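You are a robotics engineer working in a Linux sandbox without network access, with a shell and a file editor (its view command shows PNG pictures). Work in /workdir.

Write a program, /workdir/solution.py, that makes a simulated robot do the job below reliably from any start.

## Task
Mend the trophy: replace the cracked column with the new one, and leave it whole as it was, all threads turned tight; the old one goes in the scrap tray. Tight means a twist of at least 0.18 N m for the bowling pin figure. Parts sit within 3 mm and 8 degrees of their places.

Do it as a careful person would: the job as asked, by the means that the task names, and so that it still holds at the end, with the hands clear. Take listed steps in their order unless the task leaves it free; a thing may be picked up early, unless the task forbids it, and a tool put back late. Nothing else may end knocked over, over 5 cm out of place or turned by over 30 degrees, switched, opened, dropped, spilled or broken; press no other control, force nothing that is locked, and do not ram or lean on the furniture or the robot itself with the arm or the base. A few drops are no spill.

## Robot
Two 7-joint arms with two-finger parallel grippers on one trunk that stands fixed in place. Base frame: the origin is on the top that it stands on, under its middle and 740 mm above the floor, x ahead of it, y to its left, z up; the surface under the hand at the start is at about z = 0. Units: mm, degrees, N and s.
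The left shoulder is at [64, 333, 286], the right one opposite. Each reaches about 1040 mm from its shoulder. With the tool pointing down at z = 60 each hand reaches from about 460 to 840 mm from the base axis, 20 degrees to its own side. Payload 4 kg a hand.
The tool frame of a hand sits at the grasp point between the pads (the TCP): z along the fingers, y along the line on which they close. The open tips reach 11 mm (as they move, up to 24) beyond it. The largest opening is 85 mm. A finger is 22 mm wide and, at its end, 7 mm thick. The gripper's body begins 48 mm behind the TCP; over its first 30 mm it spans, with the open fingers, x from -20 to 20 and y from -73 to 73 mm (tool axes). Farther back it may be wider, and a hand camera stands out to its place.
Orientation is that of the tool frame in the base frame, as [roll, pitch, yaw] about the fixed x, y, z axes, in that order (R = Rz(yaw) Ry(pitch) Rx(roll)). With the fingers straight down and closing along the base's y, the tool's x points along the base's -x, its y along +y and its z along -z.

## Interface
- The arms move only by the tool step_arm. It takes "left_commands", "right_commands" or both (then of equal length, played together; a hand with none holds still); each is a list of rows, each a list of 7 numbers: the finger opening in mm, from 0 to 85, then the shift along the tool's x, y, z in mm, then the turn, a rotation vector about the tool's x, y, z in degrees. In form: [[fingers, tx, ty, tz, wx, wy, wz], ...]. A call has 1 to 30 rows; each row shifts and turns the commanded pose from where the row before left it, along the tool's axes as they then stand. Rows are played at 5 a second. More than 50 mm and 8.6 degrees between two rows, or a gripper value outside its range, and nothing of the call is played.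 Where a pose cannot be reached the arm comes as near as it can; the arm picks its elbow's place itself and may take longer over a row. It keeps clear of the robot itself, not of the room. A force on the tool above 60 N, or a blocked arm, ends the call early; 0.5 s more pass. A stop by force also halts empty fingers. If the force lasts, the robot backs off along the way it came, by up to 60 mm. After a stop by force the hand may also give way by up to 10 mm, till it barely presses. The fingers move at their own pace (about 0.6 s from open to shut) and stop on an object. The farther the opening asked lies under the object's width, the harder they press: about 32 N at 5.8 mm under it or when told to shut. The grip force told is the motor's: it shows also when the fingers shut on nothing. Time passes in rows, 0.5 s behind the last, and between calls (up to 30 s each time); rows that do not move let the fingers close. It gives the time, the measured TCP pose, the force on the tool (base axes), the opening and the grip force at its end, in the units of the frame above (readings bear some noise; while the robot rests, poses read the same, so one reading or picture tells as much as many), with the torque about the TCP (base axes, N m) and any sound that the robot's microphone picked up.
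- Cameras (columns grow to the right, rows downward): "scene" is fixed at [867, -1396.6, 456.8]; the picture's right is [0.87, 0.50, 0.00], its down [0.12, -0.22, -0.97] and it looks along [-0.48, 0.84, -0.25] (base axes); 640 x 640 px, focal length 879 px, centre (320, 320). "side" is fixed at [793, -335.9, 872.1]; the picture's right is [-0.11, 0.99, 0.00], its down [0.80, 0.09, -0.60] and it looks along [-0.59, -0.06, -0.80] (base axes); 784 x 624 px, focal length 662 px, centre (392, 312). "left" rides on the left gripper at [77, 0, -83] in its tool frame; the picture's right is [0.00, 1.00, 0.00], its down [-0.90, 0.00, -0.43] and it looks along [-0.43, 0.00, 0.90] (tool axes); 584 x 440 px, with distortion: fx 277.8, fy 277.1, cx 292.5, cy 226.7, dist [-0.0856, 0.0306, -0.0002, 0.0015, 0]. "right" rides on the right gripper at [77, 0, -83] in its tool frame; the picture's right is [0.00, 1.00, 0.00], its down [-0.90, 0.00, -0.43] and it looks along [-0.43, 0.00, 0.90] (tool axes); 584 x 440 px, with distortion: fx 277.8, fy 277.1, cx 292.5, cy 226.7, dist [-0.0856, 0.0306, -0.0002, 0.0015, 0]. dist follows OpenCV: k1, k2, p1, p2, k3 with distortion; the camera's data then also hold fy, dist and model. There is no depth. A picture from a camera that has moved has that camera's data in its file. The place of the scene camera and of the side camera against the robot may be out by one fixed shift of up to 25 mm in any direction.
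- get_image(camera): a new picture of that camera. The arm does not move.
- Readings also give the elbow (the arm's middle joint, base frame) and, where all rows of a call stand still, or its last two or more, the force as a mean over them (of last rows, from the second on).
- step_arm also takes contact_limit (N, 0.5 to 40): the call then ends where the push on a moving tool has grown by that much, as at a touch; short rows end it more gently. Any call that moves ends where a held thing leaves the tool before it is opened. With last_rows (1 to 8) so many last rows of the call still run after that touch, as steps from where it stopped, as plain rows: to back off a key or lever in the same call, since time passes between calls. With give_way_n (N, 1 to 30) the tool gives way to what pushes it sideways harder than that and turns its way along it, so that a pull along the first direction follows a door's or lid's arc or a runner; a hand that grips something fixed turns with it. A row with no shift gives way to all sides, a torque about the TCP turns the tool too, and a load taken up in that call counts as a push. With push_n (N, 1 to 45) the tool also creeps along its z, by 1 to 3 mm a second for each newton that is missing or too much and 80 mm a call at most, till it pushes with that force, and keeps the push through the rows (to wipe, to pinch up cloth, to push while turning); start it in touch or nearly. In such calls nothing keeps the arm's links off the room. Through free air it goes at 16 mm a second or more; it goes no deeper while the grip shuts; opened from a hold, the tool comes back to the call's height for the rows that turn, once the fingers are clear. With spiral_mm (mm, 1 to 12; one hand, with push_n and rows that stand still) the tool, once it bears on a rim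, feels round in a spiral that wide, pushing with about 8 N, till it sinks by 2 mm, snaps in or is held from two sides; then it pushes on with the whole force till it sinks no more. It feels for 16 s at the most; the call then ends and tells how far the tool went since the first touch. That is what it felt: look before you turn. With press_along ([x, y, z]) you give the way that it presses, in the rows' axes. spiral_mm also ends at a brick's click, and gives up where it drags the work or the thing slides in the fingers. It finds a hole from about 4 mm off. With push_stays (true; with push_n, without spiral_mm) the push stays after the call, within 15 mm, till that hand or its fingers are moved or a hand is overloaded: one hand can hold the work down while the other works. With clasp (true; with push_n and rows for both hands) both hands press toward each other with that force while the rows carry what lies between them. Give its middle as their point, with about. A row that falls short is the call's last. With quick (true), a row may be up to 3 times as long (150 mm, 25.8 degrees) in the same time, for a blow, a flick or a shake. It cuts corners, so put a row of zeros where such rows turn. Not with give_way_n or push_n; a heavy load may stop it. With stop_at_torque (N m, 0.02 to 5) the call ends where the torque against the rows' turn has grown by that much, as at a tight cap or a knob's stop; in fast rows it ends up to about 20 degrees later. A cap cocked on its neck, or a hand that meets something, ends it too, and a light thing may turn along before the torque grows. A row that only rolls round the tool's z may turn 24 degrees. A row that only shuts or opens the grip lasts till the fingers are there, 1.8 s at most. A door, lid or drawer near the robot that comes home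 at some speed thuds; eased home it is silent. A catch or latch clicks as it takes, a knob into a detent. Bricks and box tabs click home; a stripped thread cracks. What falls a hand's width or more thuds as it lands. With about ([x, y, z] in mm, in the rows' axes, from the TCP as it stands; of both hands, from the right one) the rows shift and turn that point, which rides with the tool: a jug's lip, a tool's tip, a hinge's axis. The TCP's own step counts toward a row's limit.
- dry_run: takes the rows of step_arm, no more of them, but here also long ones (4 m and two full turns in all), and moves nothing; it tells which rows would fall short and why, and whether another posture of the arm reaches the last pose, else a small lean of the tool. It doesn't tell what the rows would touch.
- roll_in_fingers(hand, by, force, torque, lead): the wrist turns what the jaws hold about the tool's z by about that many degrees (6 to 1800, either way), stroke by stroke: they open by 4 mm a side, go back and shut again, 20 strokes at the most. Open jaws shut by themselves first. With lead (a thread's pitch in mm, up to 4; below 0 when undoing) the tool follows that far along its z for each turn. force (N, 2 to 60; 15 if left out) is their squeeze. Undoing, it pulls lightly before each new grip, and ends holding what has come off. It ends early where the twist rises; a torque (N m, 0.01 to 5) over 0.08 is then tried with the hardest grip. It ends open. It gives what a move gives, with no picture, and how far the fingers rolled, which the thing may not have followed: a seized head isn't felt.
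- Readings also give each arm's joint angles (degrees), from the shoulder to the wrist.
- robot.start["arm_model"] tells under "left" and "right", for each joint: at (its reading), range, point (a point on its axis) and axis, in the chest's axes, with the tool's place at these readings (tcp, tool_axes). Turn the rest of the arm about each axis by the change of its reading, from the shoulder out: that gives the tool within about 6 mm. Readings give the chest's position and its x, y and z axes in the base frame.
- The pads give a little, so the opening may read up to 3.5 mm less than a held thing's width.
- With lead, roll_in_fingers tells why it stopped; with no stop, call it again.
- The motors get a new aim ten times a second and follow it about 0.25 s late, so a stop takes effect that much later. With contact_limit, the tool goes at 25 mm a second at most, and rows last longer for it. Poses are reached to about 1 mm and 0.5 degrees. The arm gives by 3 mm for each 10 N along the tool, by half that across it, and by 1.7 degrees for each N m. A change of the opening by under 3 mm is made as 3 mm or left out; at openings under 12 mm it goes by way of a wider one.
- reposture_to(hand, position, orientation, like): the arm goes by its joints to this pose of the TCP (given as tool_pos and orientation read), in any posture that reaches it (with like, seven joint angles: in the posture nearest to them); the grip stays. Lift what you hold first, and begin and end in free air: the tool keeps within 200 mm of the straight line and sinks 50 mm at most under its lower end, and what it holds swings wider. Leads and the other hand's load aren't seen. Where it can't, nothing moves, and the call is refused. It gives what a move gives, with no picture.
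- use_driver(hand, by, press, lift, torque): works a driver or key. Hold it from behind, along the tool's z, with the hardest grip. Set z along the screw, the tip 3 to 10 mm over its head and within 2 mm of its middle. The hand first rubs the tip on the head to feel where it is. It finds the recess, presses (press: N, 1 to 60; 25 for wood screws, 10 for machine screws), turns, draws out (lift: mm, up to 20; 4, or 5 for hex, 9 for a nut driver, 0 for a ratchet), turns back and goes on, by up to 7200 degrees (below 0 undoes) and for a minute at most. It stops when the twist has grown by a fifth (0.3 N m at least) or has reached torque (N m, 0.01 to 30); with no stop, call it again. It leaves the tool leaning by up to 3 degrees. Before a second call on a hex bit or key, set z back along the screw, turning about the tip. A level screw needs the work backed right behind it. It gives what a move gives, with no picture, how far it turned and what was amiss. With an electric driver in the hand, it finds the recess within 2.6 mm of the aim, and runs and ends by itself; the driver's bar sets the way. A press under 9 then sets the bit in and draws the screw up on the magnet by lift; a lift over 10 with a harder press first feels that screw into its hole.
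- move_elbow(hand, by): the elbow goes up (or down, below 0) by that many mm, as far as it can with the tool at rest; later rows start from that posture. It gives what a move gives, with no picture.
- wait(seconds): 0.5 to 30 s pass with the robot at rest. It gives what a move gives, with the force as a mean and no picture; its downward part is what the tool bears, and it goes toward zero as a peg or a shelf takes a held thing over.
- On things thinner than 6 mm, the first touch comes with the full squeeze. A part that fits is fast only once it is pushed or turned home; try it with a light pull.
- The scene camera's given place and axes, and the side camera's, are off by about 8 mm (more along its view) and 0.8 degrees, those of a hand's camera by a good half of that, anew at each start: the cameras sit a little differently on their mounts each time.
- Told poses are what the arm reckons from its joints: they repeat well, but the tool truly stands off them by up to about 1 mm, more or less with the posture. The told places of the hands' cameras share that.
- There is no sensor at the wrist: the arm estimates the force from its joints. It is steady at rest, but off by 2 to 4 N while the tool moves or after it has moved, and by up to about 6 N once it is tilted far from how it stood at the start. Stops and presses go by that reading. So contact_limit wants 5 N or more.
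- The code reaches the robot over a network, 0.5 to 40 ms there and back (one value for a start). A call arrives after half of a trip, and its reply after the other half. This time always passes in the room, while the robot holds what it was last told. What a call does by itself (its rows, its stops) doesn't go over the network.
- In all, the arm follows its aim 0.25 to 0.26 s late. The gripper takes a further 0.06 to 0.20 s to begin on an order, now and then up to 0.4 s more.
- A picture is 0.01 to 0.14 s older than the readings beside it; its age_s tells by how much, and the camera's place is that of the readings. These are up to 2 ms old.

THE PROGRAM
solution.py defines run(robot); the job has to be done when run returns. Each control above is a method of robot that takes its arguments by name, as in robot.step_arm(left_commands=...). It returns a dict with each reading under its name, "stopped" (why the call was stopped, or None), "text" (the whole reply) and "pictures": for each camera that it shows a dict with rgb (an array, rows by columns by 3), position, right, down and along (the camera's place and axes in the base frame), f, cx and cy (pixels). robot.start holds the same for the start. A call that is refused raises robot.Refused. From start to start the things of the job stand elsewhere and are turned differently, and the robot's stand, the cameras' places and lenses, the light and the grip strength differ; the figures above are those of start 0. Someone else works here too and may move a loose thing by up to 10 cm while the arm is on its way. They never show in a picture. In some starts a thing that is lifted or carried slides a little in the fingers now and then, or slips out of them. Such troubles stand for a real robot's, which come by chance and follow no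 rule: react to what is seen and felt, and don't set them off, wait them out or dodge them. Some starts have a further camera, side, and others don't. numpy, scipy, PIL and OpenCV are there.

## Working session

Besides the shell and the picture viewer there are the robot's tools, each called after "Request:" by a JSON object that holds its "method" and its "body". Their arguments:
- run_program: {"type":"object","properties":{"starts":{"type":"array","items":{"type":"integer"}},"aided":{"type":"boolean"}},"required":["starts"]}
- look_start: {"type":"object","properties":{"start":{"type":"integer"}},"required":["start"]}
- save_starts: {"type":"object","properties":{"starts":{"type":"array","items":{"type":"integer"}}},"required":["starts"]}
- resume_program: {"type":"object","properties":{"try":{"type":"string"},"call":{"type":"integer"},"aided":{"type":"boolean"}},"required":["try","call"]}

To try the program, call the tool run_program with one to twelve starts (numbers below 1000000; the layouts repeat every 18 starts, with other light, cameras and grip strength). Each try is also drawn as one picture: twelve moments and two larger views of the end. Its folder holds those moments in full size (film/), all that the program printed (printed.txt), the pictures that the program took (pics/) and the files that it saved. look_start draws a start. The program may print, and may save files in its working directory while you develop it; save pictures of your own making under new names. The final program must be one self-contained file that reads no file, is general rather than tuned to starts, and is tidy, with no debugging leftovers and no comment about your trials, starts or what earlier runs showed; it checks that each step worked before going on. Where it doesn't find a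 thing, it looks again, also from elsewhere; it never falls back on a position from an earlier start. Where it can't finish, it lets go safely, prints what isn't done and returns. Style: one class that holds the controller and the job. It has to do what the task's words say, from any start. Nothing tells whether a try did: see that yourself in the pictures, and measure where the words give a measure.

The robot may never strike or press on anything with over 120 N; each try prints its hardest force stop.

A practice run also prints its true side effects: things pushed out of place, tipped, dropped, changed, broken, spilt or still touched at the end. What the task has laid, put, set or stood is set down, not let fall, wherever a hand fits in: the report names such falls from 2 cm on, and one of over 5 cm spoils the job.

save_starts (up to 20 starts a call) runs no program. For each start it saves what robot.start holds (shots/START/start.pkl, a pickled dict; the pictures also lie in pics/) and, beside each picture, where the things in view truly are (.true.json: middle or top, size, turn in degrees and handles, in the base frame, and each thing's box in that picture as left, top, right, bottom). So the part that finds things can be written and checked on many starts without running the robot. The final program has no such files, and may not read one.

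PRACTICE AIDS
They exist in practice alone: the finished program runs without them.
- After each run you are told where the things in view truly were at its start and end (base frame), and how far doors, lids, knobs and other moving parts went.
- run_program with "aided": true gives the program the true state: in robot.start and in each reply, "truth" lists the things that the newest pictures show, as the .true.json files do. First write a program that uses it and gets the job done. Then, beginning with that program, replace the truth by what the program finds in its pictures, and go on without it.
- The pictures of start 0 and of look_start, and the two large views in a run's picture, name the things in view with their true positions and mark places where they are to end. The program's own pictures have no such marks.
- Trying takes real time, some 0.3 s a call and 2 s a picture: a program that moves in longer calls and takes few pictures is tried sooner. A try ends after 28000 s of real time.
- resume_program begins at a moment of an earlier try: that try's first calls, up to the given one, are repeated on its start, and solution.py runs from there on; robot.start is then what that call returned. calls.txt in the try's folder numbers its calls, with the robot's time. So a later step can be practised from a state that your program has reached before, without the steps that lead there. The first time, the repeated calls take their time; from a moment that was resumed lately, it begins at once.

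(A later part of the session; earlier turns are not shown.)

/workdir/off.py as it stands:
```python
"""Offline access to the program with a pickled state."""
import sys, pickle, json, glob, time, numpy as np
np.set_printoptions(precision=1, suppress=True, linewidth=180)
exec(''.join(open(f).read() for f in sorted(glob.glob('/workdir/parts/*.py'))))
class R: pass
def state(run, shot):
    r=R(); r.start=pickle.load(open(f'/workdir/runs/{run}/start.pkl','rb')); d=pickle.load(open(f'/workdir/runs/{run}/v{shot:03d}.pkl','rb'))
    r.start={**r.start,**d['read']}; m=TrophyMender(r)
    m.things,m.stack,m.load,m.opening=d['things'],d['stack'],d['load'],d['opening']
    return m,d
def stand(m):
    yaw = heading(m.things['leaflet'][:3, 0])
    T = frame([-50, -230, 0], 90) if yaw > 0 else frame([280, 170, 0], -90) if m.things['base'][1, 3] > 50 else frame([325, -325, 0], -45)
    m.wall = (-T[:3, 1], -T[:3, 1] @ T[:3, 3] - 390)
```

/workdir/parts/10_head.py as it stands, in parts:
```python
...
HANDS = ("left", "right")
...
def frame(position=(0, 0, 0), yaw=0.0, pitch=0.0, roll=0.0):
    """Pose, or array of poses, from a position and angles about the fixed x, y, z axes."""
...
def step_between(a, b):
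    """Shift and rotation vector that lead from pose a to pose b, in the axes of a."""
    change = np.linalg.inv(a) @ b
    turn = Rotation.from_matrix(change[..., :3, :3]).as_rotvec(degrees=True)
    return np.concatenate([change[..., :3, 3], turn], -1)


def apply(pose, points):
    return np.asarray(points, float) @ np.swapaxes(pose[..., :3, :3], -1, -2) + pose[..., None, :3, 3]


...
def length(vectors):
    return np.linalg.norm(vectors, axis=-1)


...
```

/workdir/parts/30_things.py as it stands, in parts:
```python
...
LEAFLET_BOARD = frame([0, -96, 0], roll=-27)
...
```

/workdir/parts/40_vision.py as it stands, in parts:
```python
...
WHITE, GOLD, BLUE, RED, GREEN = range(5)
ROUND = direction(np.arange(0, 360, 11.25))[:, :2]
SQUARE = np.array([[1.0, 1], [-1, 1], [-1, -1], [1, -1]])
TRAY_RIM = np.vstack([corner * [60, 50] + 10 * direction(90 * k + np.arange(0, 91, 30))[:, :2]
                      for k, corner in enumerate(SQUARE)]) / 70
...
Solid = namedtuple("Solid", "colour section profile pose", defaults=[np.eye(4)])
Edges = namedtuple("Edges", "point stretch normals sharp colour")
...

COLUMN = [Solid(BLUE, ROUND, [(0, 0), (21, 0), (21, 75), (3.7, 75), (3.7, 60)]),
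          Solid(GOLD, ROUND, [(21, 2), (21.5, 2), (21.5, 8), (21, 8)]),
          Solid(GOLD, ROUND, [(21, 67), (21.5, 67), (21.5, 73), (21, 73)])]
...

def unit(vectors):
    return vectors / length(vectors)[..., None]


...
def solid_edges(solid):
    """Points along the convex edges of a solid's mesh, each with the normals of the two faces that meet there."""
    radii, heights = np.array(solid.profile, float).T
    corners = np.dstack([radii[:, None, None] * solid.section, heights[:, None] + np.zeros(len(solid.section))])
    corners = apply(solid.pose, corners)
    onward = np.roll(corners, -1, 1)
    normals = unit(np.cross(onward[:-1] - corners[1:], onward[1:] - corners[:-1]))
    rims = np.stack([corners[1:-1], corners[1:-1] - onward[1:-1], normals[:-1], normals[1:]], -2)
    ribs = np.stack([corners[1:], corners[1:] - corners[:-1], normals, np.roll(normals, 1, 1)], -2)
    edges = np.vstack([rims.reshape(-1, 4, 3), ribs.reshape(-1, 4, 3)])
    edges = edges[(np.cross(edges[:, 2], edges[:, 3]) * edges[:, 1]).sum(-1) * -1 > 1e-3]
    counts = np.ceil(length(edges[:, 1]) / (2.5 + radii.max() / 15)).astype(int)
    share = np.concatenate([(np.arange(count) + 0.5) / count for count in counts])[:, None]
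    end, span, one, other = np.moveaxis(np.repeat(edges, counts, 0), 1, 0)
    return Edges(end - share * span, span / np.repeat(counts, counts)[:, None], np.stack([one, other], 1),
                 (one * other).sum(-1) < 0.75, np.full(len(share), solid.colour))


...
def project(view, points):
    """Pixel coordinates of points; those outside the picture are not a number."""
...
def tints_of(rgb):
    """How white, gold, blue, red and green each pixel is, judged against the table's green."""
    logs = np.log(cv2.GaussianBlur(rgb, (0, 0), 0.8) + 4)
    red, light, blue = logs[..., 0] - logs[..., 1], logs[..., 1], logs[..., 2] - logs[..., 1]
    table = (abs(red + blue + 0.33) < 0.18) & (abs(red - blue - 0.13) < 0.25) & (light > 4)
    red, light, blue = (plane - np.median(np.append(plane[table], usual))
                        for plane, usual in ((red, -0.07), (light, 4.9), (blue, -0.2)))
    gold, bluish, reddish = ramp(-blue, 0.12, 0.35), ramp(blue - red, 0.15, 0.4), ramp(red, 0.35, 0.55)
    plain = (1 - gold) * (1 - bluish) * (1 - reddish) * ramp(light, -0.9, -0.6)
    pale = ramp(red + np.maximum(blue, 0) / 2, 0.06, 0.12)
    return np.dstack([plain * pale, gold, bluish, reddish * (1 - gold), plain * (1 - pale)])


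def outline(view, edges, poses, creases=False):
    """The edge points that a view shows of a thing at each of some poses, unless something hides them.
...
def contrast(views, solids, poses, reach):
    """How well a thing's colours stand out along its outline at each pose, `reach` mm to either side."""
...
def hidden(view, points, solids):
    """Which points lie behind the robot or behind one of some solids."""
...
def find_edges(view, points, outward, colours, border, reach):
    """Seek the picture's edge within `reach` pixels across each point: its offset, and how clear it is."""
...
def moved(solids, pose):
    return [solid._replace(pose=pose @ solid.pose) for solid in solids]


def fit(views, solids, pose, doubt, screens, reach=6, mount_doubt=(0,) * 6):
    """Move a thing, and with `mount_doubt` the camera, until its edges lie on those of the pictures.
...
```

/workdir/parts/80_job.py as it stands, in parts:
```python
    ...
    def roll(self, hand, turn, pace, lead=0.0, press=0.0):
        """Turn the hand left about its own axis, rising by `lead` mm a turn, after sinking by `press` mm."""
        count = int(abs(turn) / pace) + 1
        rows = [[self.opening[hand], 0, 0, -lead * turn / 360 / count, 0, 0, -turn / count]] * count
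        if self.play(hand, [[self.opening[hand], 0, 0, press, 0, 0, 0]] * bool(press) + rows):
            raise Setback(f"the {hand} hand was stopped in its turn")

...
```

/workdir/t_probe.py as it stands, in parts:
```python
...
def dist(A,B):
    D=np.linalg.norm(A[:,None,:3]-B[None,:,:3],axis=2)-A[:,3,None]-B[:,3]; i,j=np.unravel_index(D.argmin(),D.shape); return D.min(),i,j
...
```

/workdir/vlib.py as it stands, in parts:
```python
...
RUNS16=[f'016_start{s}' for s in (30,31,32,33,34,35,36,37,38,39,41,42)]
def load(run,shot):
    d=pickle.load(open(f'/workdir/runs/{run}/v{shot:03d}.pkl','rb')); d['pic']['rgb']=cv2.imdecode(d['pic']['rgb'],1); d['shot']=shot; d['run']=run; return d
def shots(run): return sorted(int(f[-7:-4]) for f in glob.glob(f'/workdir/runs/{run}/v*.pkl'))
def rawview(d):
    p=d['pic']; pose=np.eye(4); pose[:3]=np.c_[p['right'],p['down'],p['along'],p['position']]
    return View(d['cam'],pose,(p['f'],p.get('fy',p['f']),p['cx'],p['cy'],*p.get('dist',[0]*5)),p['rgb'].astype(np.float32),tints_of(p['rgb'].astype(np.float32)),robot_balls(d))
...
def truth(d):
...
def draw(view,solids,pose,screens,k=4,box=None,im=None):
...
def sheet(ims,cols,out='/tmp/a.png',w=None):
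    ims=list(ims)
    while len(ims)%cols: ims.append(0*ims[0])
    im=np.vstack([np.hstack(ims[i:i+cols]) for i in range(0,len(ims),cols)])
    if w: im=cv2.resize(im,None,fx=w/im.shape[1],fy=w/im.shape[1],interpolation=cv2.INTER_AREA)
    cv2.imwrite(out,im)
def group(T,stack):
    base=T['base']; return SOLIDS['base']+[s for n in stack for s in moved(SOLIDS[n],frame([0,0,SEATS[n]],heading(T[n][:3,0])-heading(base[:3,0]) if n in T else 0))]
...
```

View /tmp/a.png

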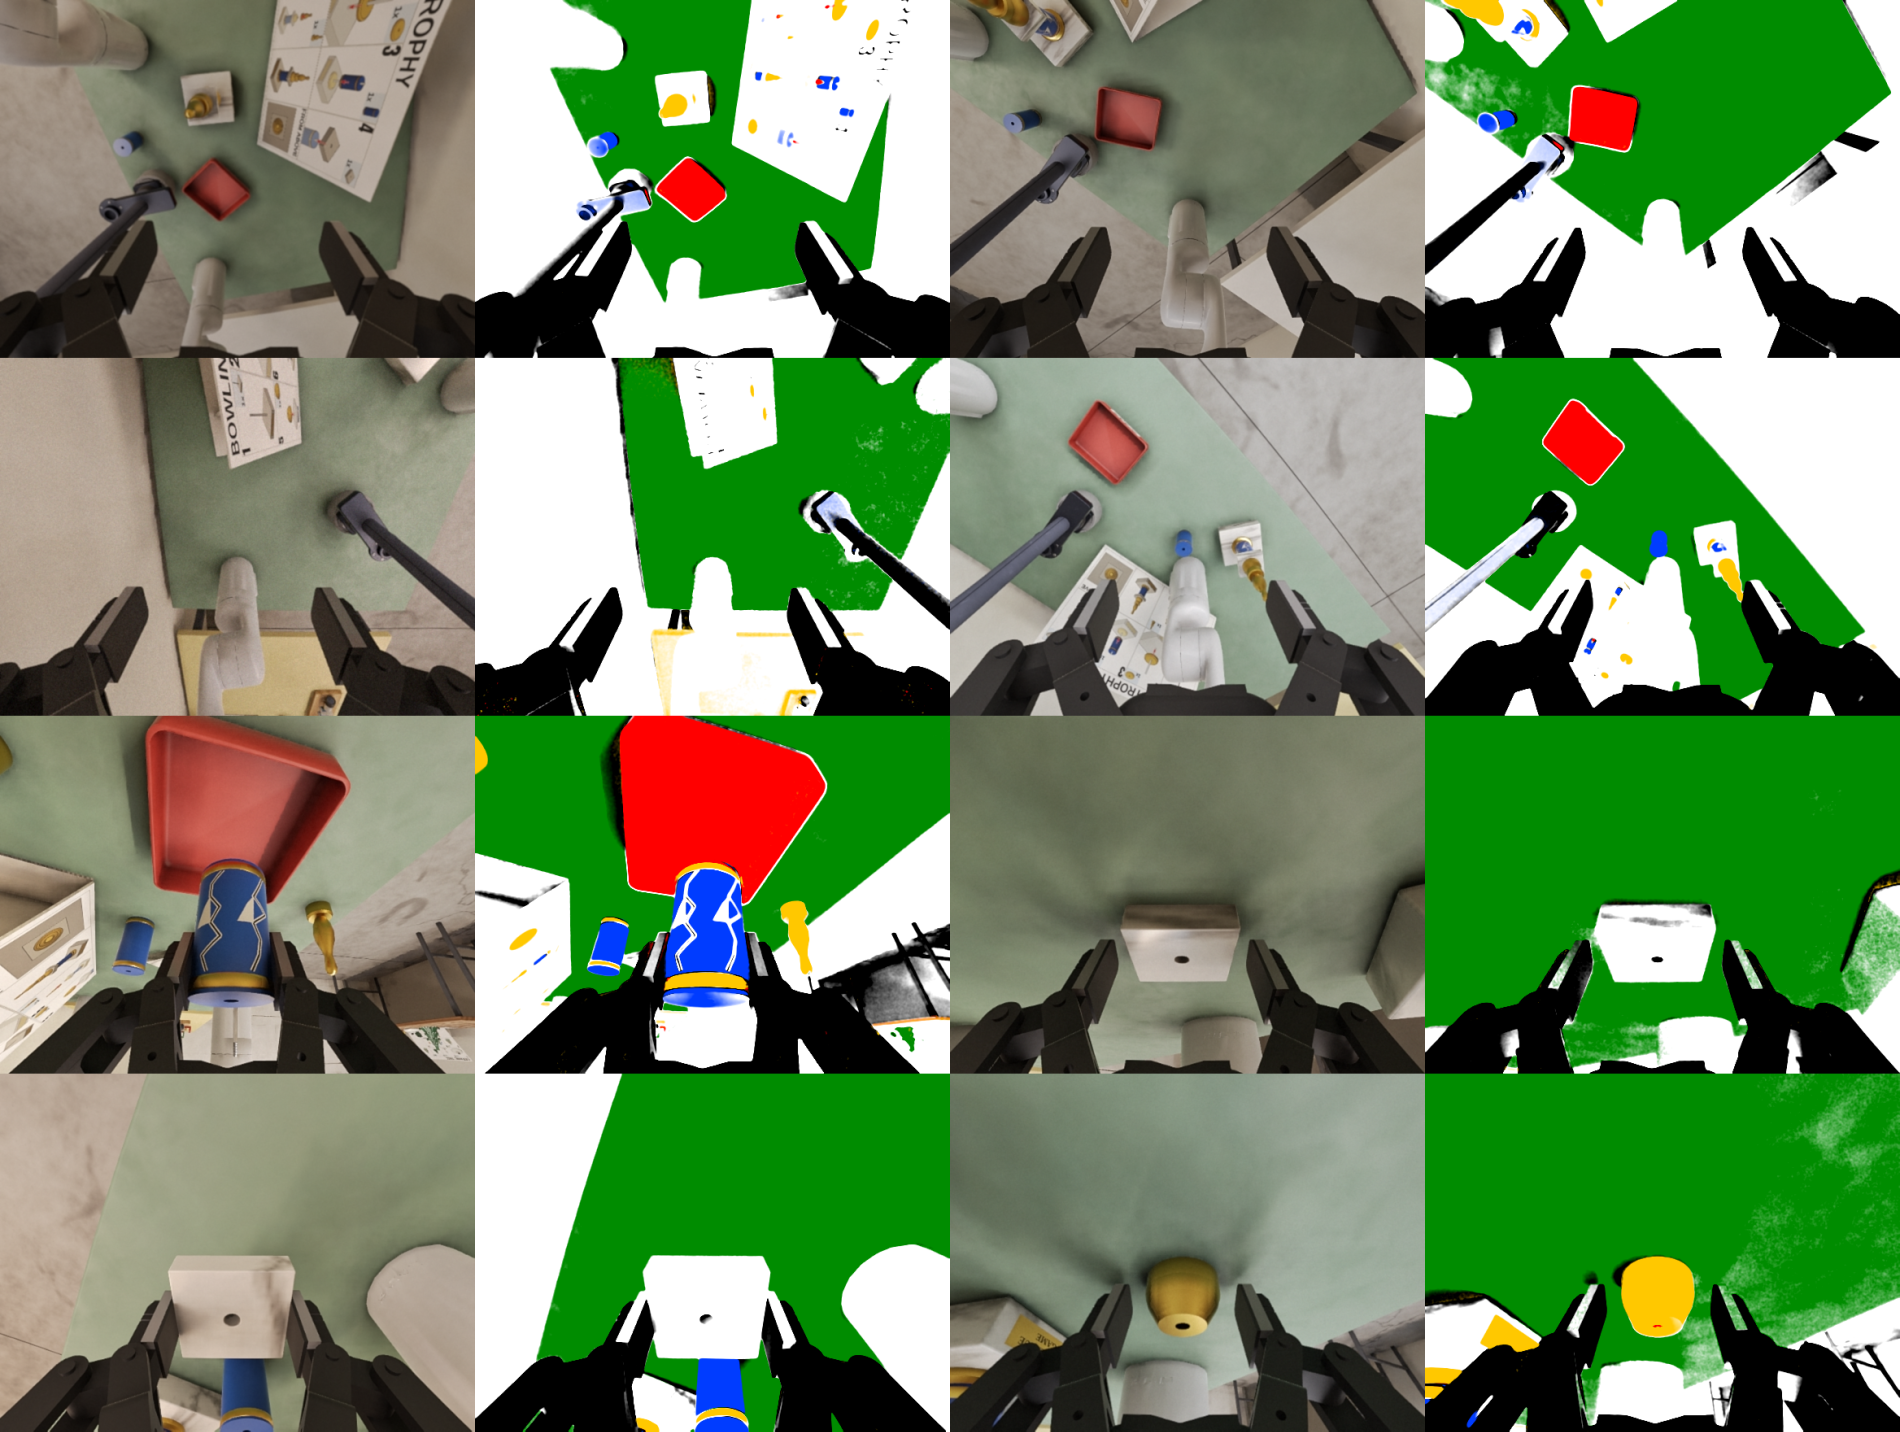

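```bash
cd /workdir; python3 - <<'EOF'
p='/workdir/parts/40_vision.py'; s=open(p).read()
s=s.replace('''    rims = np.stack([corners[1:-1], corners[1:-1] - onward[1:-1], normals[:-1], normals[1:]], -2)
    ribs = np.stack([corners[1:], corners[1:] - corners[:-1], normals, np.roll(normals, 1, 1)], -2)
''','''    rims = np.stack([corners[1:-1], onward[1:-1] - corners[1:-1], normals[1:], normals[:-1]], -2)
    ribs = np.stack([corners[:-1], corners[1:] - corners[:-1], np.roll(normals, 1, 1), normals], -2)
''').replace(".sum(-1) * -1 > 1e-3]",".sum(-1) > 1e-3]").replace("    end, span, one, other =","    start, span, one, other =").replace("Edges(end - share * span","Edges(start + share * span").replace("0.06, 0.12)","0.07, 0.14)")
open(p,'w').write(s)
EOF
cat > t2.py <<'EOF'
from vlib import *
np.set_printoptions(precision=2)
mounts={}
ims=[]
for run in RUNS16:
    ds=[load(run,s) for s in shots(run)]
    for hand in HANDS:
        cal=[d for d in ds if d['cam']==hand and 'calibrate' in d['where']]
        if not cal: continue
        T=truth(cal[0]); vs=[rawview(d) for d in cal]; g=group(T,cal[0]['stack'])
        t=time.time()
        pose,sup,mount=fit(vs,g,T['base']@frame([2,-2,0],1),(5,5,0,0,0,3),[],10,(4,4,4,.5,.5,.5))
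        mounts[run,hand]=mount
        print(run,hand,len(vs),cal[0]['stack'][-1:],step_between(T['base'],pose)[[0,1,5]],round(sup,2),step_between(np.eye(4),mount),round(time.time()-t,2))
        if run in RUNS16[1:3] and len(ims)<6: ims+=[draw(v._replace(pose=v.pose@mount),g,pose,[]) for v in vs]
pickle.dump(mounts,open('mounts.pkl','wb'))
sheet(ims[:6],3)
EOF
python3 t2.py
```

```text
016_start30 right 3 ['figure'] [-0.06  0.29 -0.79] 0.73 [-2.43  1.84 -8.55  0.2  -0.01 -0.  ] 0.68
016_start31 left 3 ['figure'] [1.27 0.12 0.15] 0.66 [-0.32  2.06  5.17 -0.38  0.08  0.02] 0.62
016_start31 right 3 ['riser'] [ 0.31 -0.06 -0.08] 0.73 [-0.89 -0.06 -1.63 -0.12  0.23  0.1 ] 0.48
016_start32 right 3 ['figure'] [-0.46 -1.6  -0.2 ] 0.76 [ 3.01 -0.81 -4.02  0.08  0.25  0.01] 0.63
016_start33 right 3 ['figure'] [ 0.43 -0.29  0.81] 0.78 [2.29 3.1  0.46 0.05 0.33 0.1 ] 0.64
016_start34 left 3 ['figure'] [-0.19  1.12  0.34] 0.68 [-4.29  1.85  7.4  -0.08 -0.35 -0.09] 0.63
016_start35 left 3 ['figure'] [ 0.24 -0.44  0.58] 0.78 [ 0.28  8.13  2.9  -0.3  -0.05 -0.05] 0.64
016_start35 right 3 ['new column'] [ 0.24 -0.36  0.53] 0.86 [-6.08  2.78 -2.27 -0.35 -0.55 -0.13] 0.34
016_start36 right 3 ['figure'] [-1.35 -1.11 -0.48] 0.7 [-5.45  2.89 -7.41  0.08 -0.11  0.03] 0.66
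016_start37 right 3 ['figure'] [-0.19 -0.44  0.33] 0.68 [-5.36 -3.61  4.07 -0.05 -0.    0.1 ] 0.65
016_start38 right 3 ['figure'] [-0.17  0.43 -0.69] 0.74 [-2.59  2.58  9.35 -0.32  0.12  0.07] 0.65
016_start39 right 3 ['figure'] [-2.08 -0.87  0.02] 0.64 [-0.44  2.26 -5.57 -0.23  0.08  0.01] 0.63
016_start41 right 3 ['figure'] [-0.25 -0.26 -0.21] 0.76 [ 2.05  3.49  2.19 -0.2   0.36  0.09] 0.62
016_start42 left 3 ['figure'] [0.34 0.15 0.61] 0.78 [ 2.58 -1.19  4.97 -1.05  0.32  0.08] 0.61
```

View /tmp/a.png

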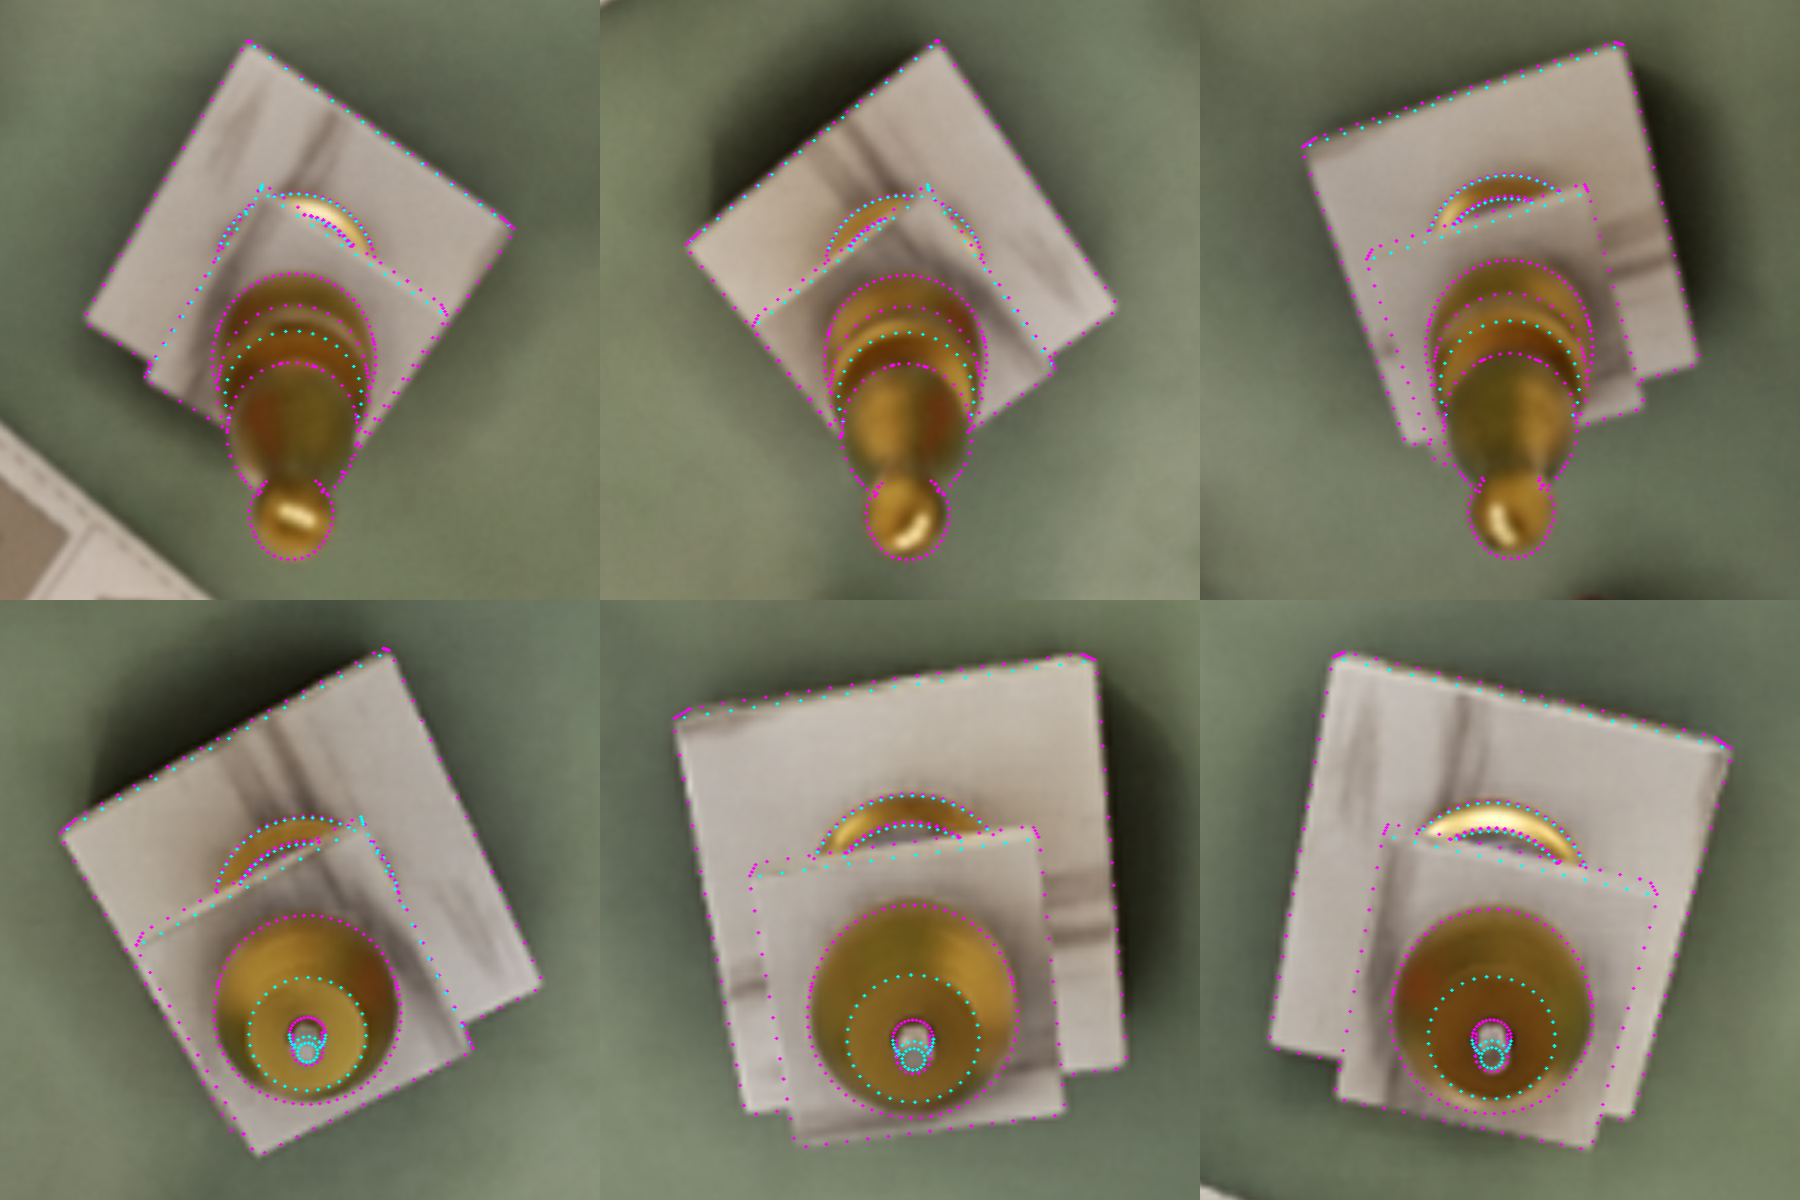

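```bash
cd /workdir; cat > t3.py <<'EOF'
"""refine profiles"""
from vlib import *
import copy
np.set_printoptions(precision=2)
data=[]
for run in RUNS16:
    ds=[load(run,s) for s in shots(run)]
    ds=[d for d in ds if d['cam'] in HANDS and 'survey' not in d['where'] and 'find_lost' not in d['where']]
    n=0; keep=[]
    for d in ds:
        if 'regrip' in d['where']: continue
        if 'look' in d['where'] and d['load']: continue
        d['view']=rawview(d); d['view']=d['view']._replace(tints=d['view'].tints.astype(np.float16)); d['T']=truth(d); del d['pic']; keep.append(d)
    if len(data)<6: data.append(keep)
    else: break
def resid(view,solids,pose,screens):
    out=[]
    for k,sol in enumerate(solids):
        e=solid_edges(sol); _,index,pts,outw,size,border=outline(view,e,pose[None],True)
        ok=np.isfinite(project(view,pts+5*outw)+project(view,pts-5*outw))[:,0]
        if not ok.any(): continue
        ok[ok]=~hidden(view,pts[ok],screens+moved(solids,pose))
        if not ok.any(): continue
        pts,outw,size,border,index=pts[ok],outw[ok],size[ok],border[ok],index[ok]
        off,clear=find_edges(view,pts,outw,e.colour[index],border,3)
        P=pose@sol.pose; loc=apply(np.linalg.inv(P),pts); per=(outw/length(outw)[:,None]**2)@P[:3,:3]
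        sec=sol.section; nrm=np.roll(sec,-1,0)-sec; nrm=np.c_[nrm[:,1],-nrm[:,0]]; nrm/=(nrm*sec).sum(1)[:,None]
        r=(loc[:,:2]@nrm.T).max(1); prof=np.array(sol.profile,float); rz=np.c_[r,loc[:,2]]
        a,b=prof[:-1],prof[1:]; t=np.clip(((rz[:,None]-a)*(b-a)).sum(-1)/((b-a)**2).sum(-1),0,1); dist=length(a+t[...,None]*(b-a)-rz[:,None]); seg=dist.argmin(1); t=t[np.arange(len(t)),seg]
        J=np.zeros((len(pts),len(prof),2)); g=np.c_[(per[:,:2]*loc[:,:2]).sum(1)/np.maximum(r,1e-3),per[:,2]]
        J[np.arange(len(pts)),seg]+=(1-t)[:,None]*g; J[np.arange(len(pts)),seg+1]+=t[:,None]*g
        out.append((id(sol.profile),J.reshape(len(pts),-1),off,clear*np.minimum(size,4)))
    return out
profs={id(s.profile):(n,k,s.profile) for n in SOLIDS for k,s in enumerate(SOLIDS[n])}
first={k:np.array(v[2],float) for k,v in profs.items()}
for it in range(4):
    acc={}
    for ds in data:
        for hand in HANDS:
            cal=[d for d in ds if d['cam']==hand and 'calibrate' in d['where']]
            if not cal: continue
            cal=[d for d in ds if d['cam']==hand and cal[0]['shot']<=d['shot']<=cal[-1]['shot']+2 and d['stack']==cal[0]['stack'] and 'base' in d['T']]
            T=cal[0]['T']; pose,sup,mount=fit([d['view'] for d in cal],group(T,cal[0]['stack']),T['base'],(1,1,0,0,0,1),[],10,(4,4,6,.5,.5,.5))
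            for d in ds:
                if d['cam']!=hand: continue
                v=d['view']._replace(pose=d['view'].pose@mount); T=d['T']; held=[x[0] for x in d['load'].values()]
                gs={n:(group(T,d['stack']) if n=='base' else SOLIDS[n]) for n in T if n not in d['stack'] and n!='leaflet'}
                for n,g in gs.items():
                    px=project(v,T[n][None,:3,3]+[0,0,15])[0]
                    if not np.isfinite(px[0]) or abs(px[0]-292)>170 or length(T[n][:3,3]-v.pose[:3,3])>330: continue
                    screens=[s for o,gg in gs.items() if o not in (n,'tray') for s in moved(gg,T[o])]
                    pose,sup,_=fit([v],g,T[n],(1,1,1,2,2,2) if n in held else (1,1,0.3,0,0,1),screens,4)
                    if sup<0.4: continue
                    for key,J,off,w in resid(v,g,pose,screens): acc.setdefault(key,[]).append((J,off,w))
    for key,lst in acc.items():
        J,off,w=(np.concatenate(x) for x in zip(*lst)); n,k,prof=profs[key]; x=np.zeros(J.shape[1]); cur=np.array(prof,float)
        sig=np.full(cur.shape,0.5); sig[cur[:,0]==0,0]=1e-3
        if n!='figure' and n!='riser' and not(n=='base' and k==1) and not('column' in n and k>0): sig[:,1]=1e-3
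        sig[cur[:,1]==0,1]=1e-3; sig[cur[:,1]==cur[:,1].max(),1]=1e-3 if not('column' in n and k>0) else 0.5
        for sp in (2,1,0.7,0.7):
            W=J.T*w/(1+((off-J@x)/sp)**2)**2/100; x=np.linalg.solve(W@J+np.diag(1/sig.ravel()**2),W@off)
        new=cur+x.reshape(-1,2)
        if 'column' in n and k>0: new[0,1]=new[1,1]; new[3,1]=new[2,1]; new[[0,3],0]=21
        if n=='figure': new[4,1]=new[3,1]
        prof[:]=[tuple(p) for p in new.round(2).tolist()]
        if it==3: print(n,k,len(off),'inl',round(float(w@(abs(off-J@x)<0.7)/w.sum()),2),prof)
EOF
time python3 t3.py
```

```text
base 0 7908 inl 0.79 [(-0.0, 0.0), (51.89, 0.0), (52.37, 34.0), (-0.0, 34.0)]
base 1 6547 inl 0.69 [(-0.0, 34.0), (26.78, 33.8), (27.07, 38.61), (22.04, 42.0), (0.0, 42.0)]
new column 0 11934 inl 0.71 [(0.0, -0.0), (20.89, -0.0), (21.12, 75.0), (3.42, 75.0), (3.7, 60.0)]
new column 1 7600 inl 0.66 [(21.0, 1.75), (21.13, 1.75), (21.35, 8.47), (21.0, 8.47)]
tier 0 7029 inl 0.79 [(-0.0, 0.0), (27.85, 0.0), (27.96, 16.0), (3.55, 16.0), (3.7, -0.0)]
riser 0 6468 inl 0.69 [(-0.0, -0.0), (18.07, -0.0), (20.47, 5.43), (19.35, 13.87), (15.86, 21.37), (12.17, 28.0), (3.4, 28.0), (3.7, 10.0)]
figure 0 6034 inl 0.73 [(-0.0, 0.0), (16.89, -0.0), (16.91, 14.06), (15.03, 17.38), (7.34, 17.38), (10.99, 25.88), (12.69, 36.05), (12.41, 44.02), (9.92, 53.71), (6.12, 62.73), (4.87, 70.81), (5.93, 77.95), (6.78, 84.01), (5.63, 88.98), (3.36, 91.39), (-0.0, 92.0)]
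base 2 4203 inl 0.62 [(2.84, 42.0), (2.8, 172.0), (2.1, 173.0), (0.0, 173.0)]
new column 2 4524 inl 0.71 [(21.0, 67.09), (21.42, 67.09), (21.34, 73.19), (21.0, 73.19)]
tray 0 1948 inl 0.56 [(-0.0, 0.0), (66.12, -0.0), (69.75, 35.0), (67.29, 35.0), (64.0, 4.0), (0.0, 4.0)]
real	3m6.149s
user	3m3.328s
sys	0m3.010s
```

```bash
cd /workdir; python3 - <<'EOF'
p='/workdir/parts/40_vision.py'; s=open(p).read()
a=s.index('COLUMN = ['); b=s.index('def unit')
s=s[:a]+'''COLUMN = [Solid(BLUE, ROUND, [(0, 0), (21, 0), (21, 75), (3.5, 75), (3.5, 60)]),
          Solid(GOLD, ROUND, [(20.9, 1.8), (21.3, 1.8), (21.3, 8.3), (20.9, 8.3)]),
          Solid(GOLD, ROUND, [(20.9, 67), (21.3, 67), (21.3, 73.2), (20.9, 73.2)])]
SOLIDS = {
    "base": [Solid(WHITE, SQUARE, [(0, 0), (52.3, 0), (52.3, 34), (0, 34)]),
             Solid(GOLD, ROUND, [(0, 34), (27, 34), (27, 38.6), (22, 42), (0, 42)]),
             Solid(WHITE, ROUND[::2], [(2.9, 42), (2.9, 172), (2.1, 173), (0, 173)])],
    "tray": [Solid(RED, TRAY_RIM, [(0, 0), (66, 0), (70, 35), (67, 35), (64, 4), (0, 4)])],
    "leaflet": [Solid(WHITE, SQUARE * [1, 0.005], [(0, 0), (210, 0), (210, 298), (0, 298)], LEAFLET_BOARD)],
    "tier": [Solid(WHITE, SQUARE, [(0, 0), (27.9, 0), (27.9, 16), (3.5, 16), (3.5, 0)])],
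    "riser": [Solid(GOLD, ROUND, [(0, 0), (18, 0), (20.2, 5), (19.4, 13.8), (15.9, 21.4), (12.2, 28),
                                  (3.5, 28), (3.5, 10)])],
    "figure": [Solid(GOLD, ROUND, [(0, 0), (16.9, 0), (16.9, 14), (15, 17.4), (7.4, 17.4), (11, 26), (12.7, 36),
                                   (12.4, 44), (9.9, 53.7), (6.1, 62.7), (4.9, 70.8), (5.9, 78), (6.8, 84),
                                   (5.6, 89), (3.4, 91.4), (0, 92)])],
    "cracked column": COLUMN, "new column": COLUMN,
}


'''+s[b:]
open(p,'w').write(s)
EOF
cat > t4.py <<'EOF'
from vlib import *
np.set_printoptions(precision=2)
mounts=pickle.load(open('mounts.pkl','rb'))
ims=[]
for run,s,n,doubt in [('016_start32',36,'tray',0),('016_start32',23,'tray',0),('016_start31',7,'leaflet',2),('016_start32',48,'riser',0),('016_start41',48,'riser',0),('016_start32',53,'figure',0),('016_start31',4,'leaflet',2),('016_start31',6,'leaflet',2),('016_start32',39,'new column',1)]:
    d=load(run,s); v=rawview(d); v=v._replace(pose=v.pose@mounts[run,d['cam']]); T=truth(d)
    P=T.get(n,d['known'][n])
    pose,sup,_=fit([v],SOLIDS[n],P,[(2,2,0,0,0,2),(2,2,2,2,2,0),(9,9,0,0,0,2)][doubt],[],6)
    print(n,step_between(P,pose),sup); ims.append(draw(v,SOLIDS[n],pose,[]))
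sheet(ims,3)
EOF
python3 t4.py
```

```text
tray [ 0.53 -0.61  0.    0.    0.    0.09] 0.5768912996887985
tray [-2.11 -0.94  0.    0.    0.    0.04] 0.8111256834627559
leaflet [ 1.21  1.65  0.    0.    0.   -0.52] 0.6936646091354477
riser [-1.77 -0.24  0.    0.    0.    0.01] 0.6310577132293734
riser [ 0.61  0.76  0.    0.    0.   -0.  ] 0.688997511310628
figure [-0.52 -0.87  0.    0.    0.   -0.  ] 0.7699081931688969
leaflet [ 2.48 -1.19  0.    0.    0.   -0.16] 0.4526897240450351
leaflet [ 4.04 -1.63  0.    0.    0.   -0.08] 0.41679154001735486
new column [-0.08  1.97  0.08 -0.13  0.29 -0.  ] 0.8796266976336433
```

View /tmp/a.png

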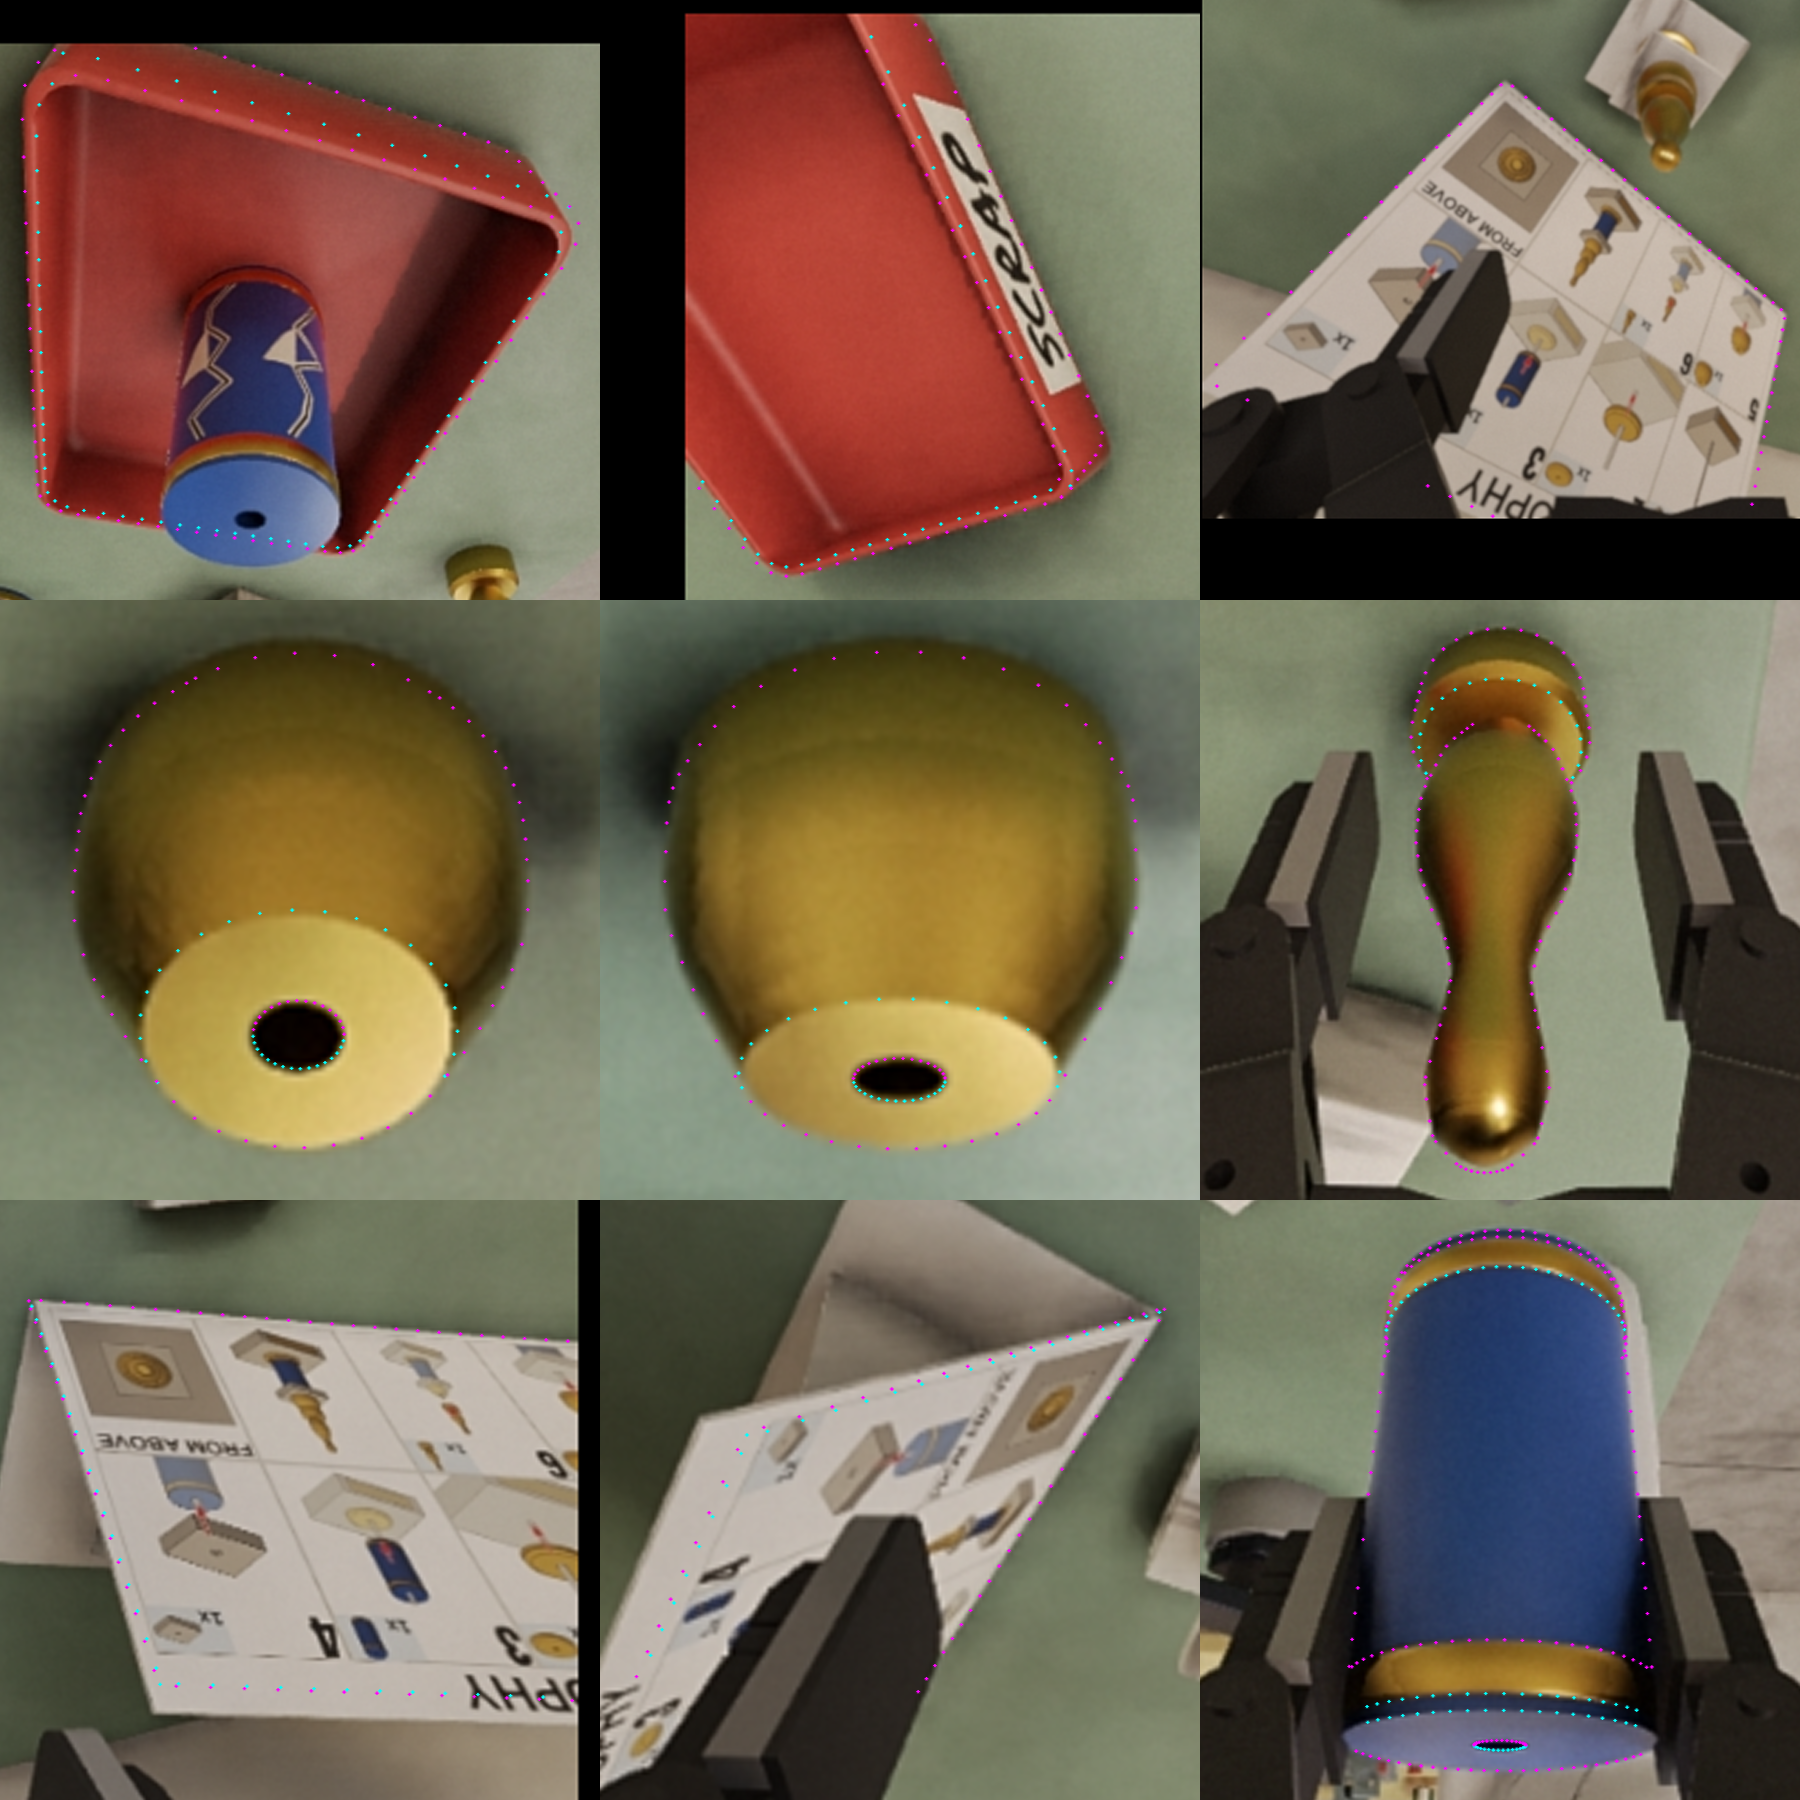

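```bash
cd /workdir; python3 - <<'EOF'
p='/workdir/parts/40_vision.py'; s=open(p).read()
s=s.replace("[(0, 0), (66, 0), (70, 35), (67, 35), (64, 4), (0, 4)]","[(0, 0), (69, 0), (69.5, 35), (66.5, 35), (65, 4), (0, 4)]")
s=s.replace("[(0, 0), (18, 0), (20.2, 5), (19.4, 13.8), (15.9, 21.4), (12.2, 28),","[(0, 0), (19.9, 0), (20, 7), (19.4, 13.8), (15.9, 21.4), (12.2, 28),")
open(p,'w').write(s)
EOF
cat > t5.py <<'EOF'
from vlib import *
np.set_printoptions(precision=2)
mounts=pickle.load(open('mounts.pkl','rb'))
sets=[]
for run in RUNS16:
    ds=[load(run,s) for s in range(1,10)]
    vs=[rawview(d) for d in ds if (run,d['cam']) in mounts]; vs=[v._replace(pose=v.pose@mounts[run,v.hand]) for v in vs]
    L=ds[-1]['known'].get('leaflet')
    print(run,[t['size'] for d in ds for t in d['truth'] if 'leaflet' in t['name']][:1])
    if L is not None: sets.append((vs,L))
for y0 in (-98,-96,-94):
  for ang in (16,18,20,22,24,27):
    row=[]
    for h in (260,265,270):
        sol=[Solid(WHITE,SQUARE*[1,0.005],[(0,0),(210,0),(210,h/np.cos(np.radians(ang))),(0,h/np.cos(np.radians(ang)))],frame([0,y0,0],roll=-ang))]
        row.append(np.mean([contrast(vs,sol,L[None],3)[0] for vs,L in sets]))
    print(y0,ang,np.array(row))
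EOF
python3 t5.py; sed -i 's/if len(data)<6/if len(data)<5/; s/for it in range(4)/for it in range(3)/; s/if it==3/if it==2/' t3.py; python3 t3.py | grep -E "riser|tray|figure"
```

```text
016_start30 [[420.0, 193.0, 265.0]]
016_start31 [[420.0, 193.0, 265.0]]
016_start32 [[420.0, 193.0, 265.0]]
016_start33 [[420.0, 193.0, 265.0]]
016_start34 [[420.0, 193.0, 265.0]]
016_start35 [[420.0, 193.0, 265.0]]
016_start36 [[420.0, 193.0, 265.0]]
016_start37 [[420.0, 193.0, 265.0]]
016_start38 [[420.0, 193.0, 265.0]]
016_start39 [[420.0, 193.0, 265.0]]
016_start41 [[420.0, 193.0, 265.0]]
016_start42 []
-98 16 [0.2 0.2 0.2]
-98 18 [0.21 0.21 0.21]
-98 20 [0.23 0.23 0.23]
-98 22 [0.24 0.24 0.24]
-98 24 [0.26 0.26 0.27]
-98 27 [0.32 0.32 0.32]
-96 16 [0.29 0.29 0.29]
-96 18 [0.29 0.3  0.31]
-96 20 [0.32 0.32 0.32]
-96 22 [0.33 0.33 0.33]
-96 24 [0.35 0.35 0.36]
-96 27 [0.41 0.41 0.41]
-94 16 [0.27 0.27 0.28]
-94 18 [0.28 0.29 0.29]
-94 20 [0.3 0.3 0.3]
-94 22 [0.31 0.31 0.32]
-94 24 [0.34 0.34 0.34]
-94 27 [0.39 0.39 0.39]
riser 0 5012 inl 0.85 [(-0.0, -0.0), (19.84, -0.0), (19.87, 7.0), (19.3, 13.86), (15.65, 21.26), (12.13, 28.0), (3.33, 28.0), (3.5, 10.0)]
figure 0 5357 inl 0.73 [(-0.0, 0.0), (16.85, -0.0), (16.83, 14.03), (15.05, 17.46), (7.31, 17.46), (11.03, 26.0), (12.65, 36.05), (12.33, 44.08), (9.81, 53.61), (5.99, 62.67), (4.86, 70.65), (5.94, 78.0), (6.74, 83.99), (5.48, 88.95), (3.2, 91.19), (-0.0, 92.0)]
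tray 0 1745 inl 0.61 [(-0.0, 0.0), (68.97, 0.0), (69.45, 35.0), (66.95, 35.0), (65.0, 4.0), (0.0, 4.0)]
```

```bash
cd /workdir; sed -i 's/for y0 in (-98,-96,-94)/for y0 in (-96,-95)/; s/for ang in (16,18,20,22,24,27)/for ang in (27,28,29,30,31,32,34)/; s/for h in (260,265,270)/for h in (255,260,265,270)/' t5.py; python3 t5.py | tail -14
```

```text
-96 27 [0.41 0.41 0.41 0.41]
-96 28 [0.44 0.43 0.44 0.46]
-96 29 [0.45 0.45 0.48 0.51]
-96 30 [0.44 0.47 0.49 0.44]
-96 31 [0.43 0.45 0.41 0.41]
-96 32 [0.42 0.38 0.37 0.38]
-96 34 [0.34 0.34 0.34 0.34]
-95 27 [0.41 0.41 0.41 0.41]
-95 28 [0.44 0.43 0.44 0.48]
-95 29 [0.44 0.45 0.49 0.49]
-95 30 [0.42 0.47 0.46 0.43]
-95 31 [0.42 0.43 0.39 0.39]
-95 32 [0.4  0.36 0.36 0.37]
-95 34 [0.33 0.33 0.33 0.33]
```

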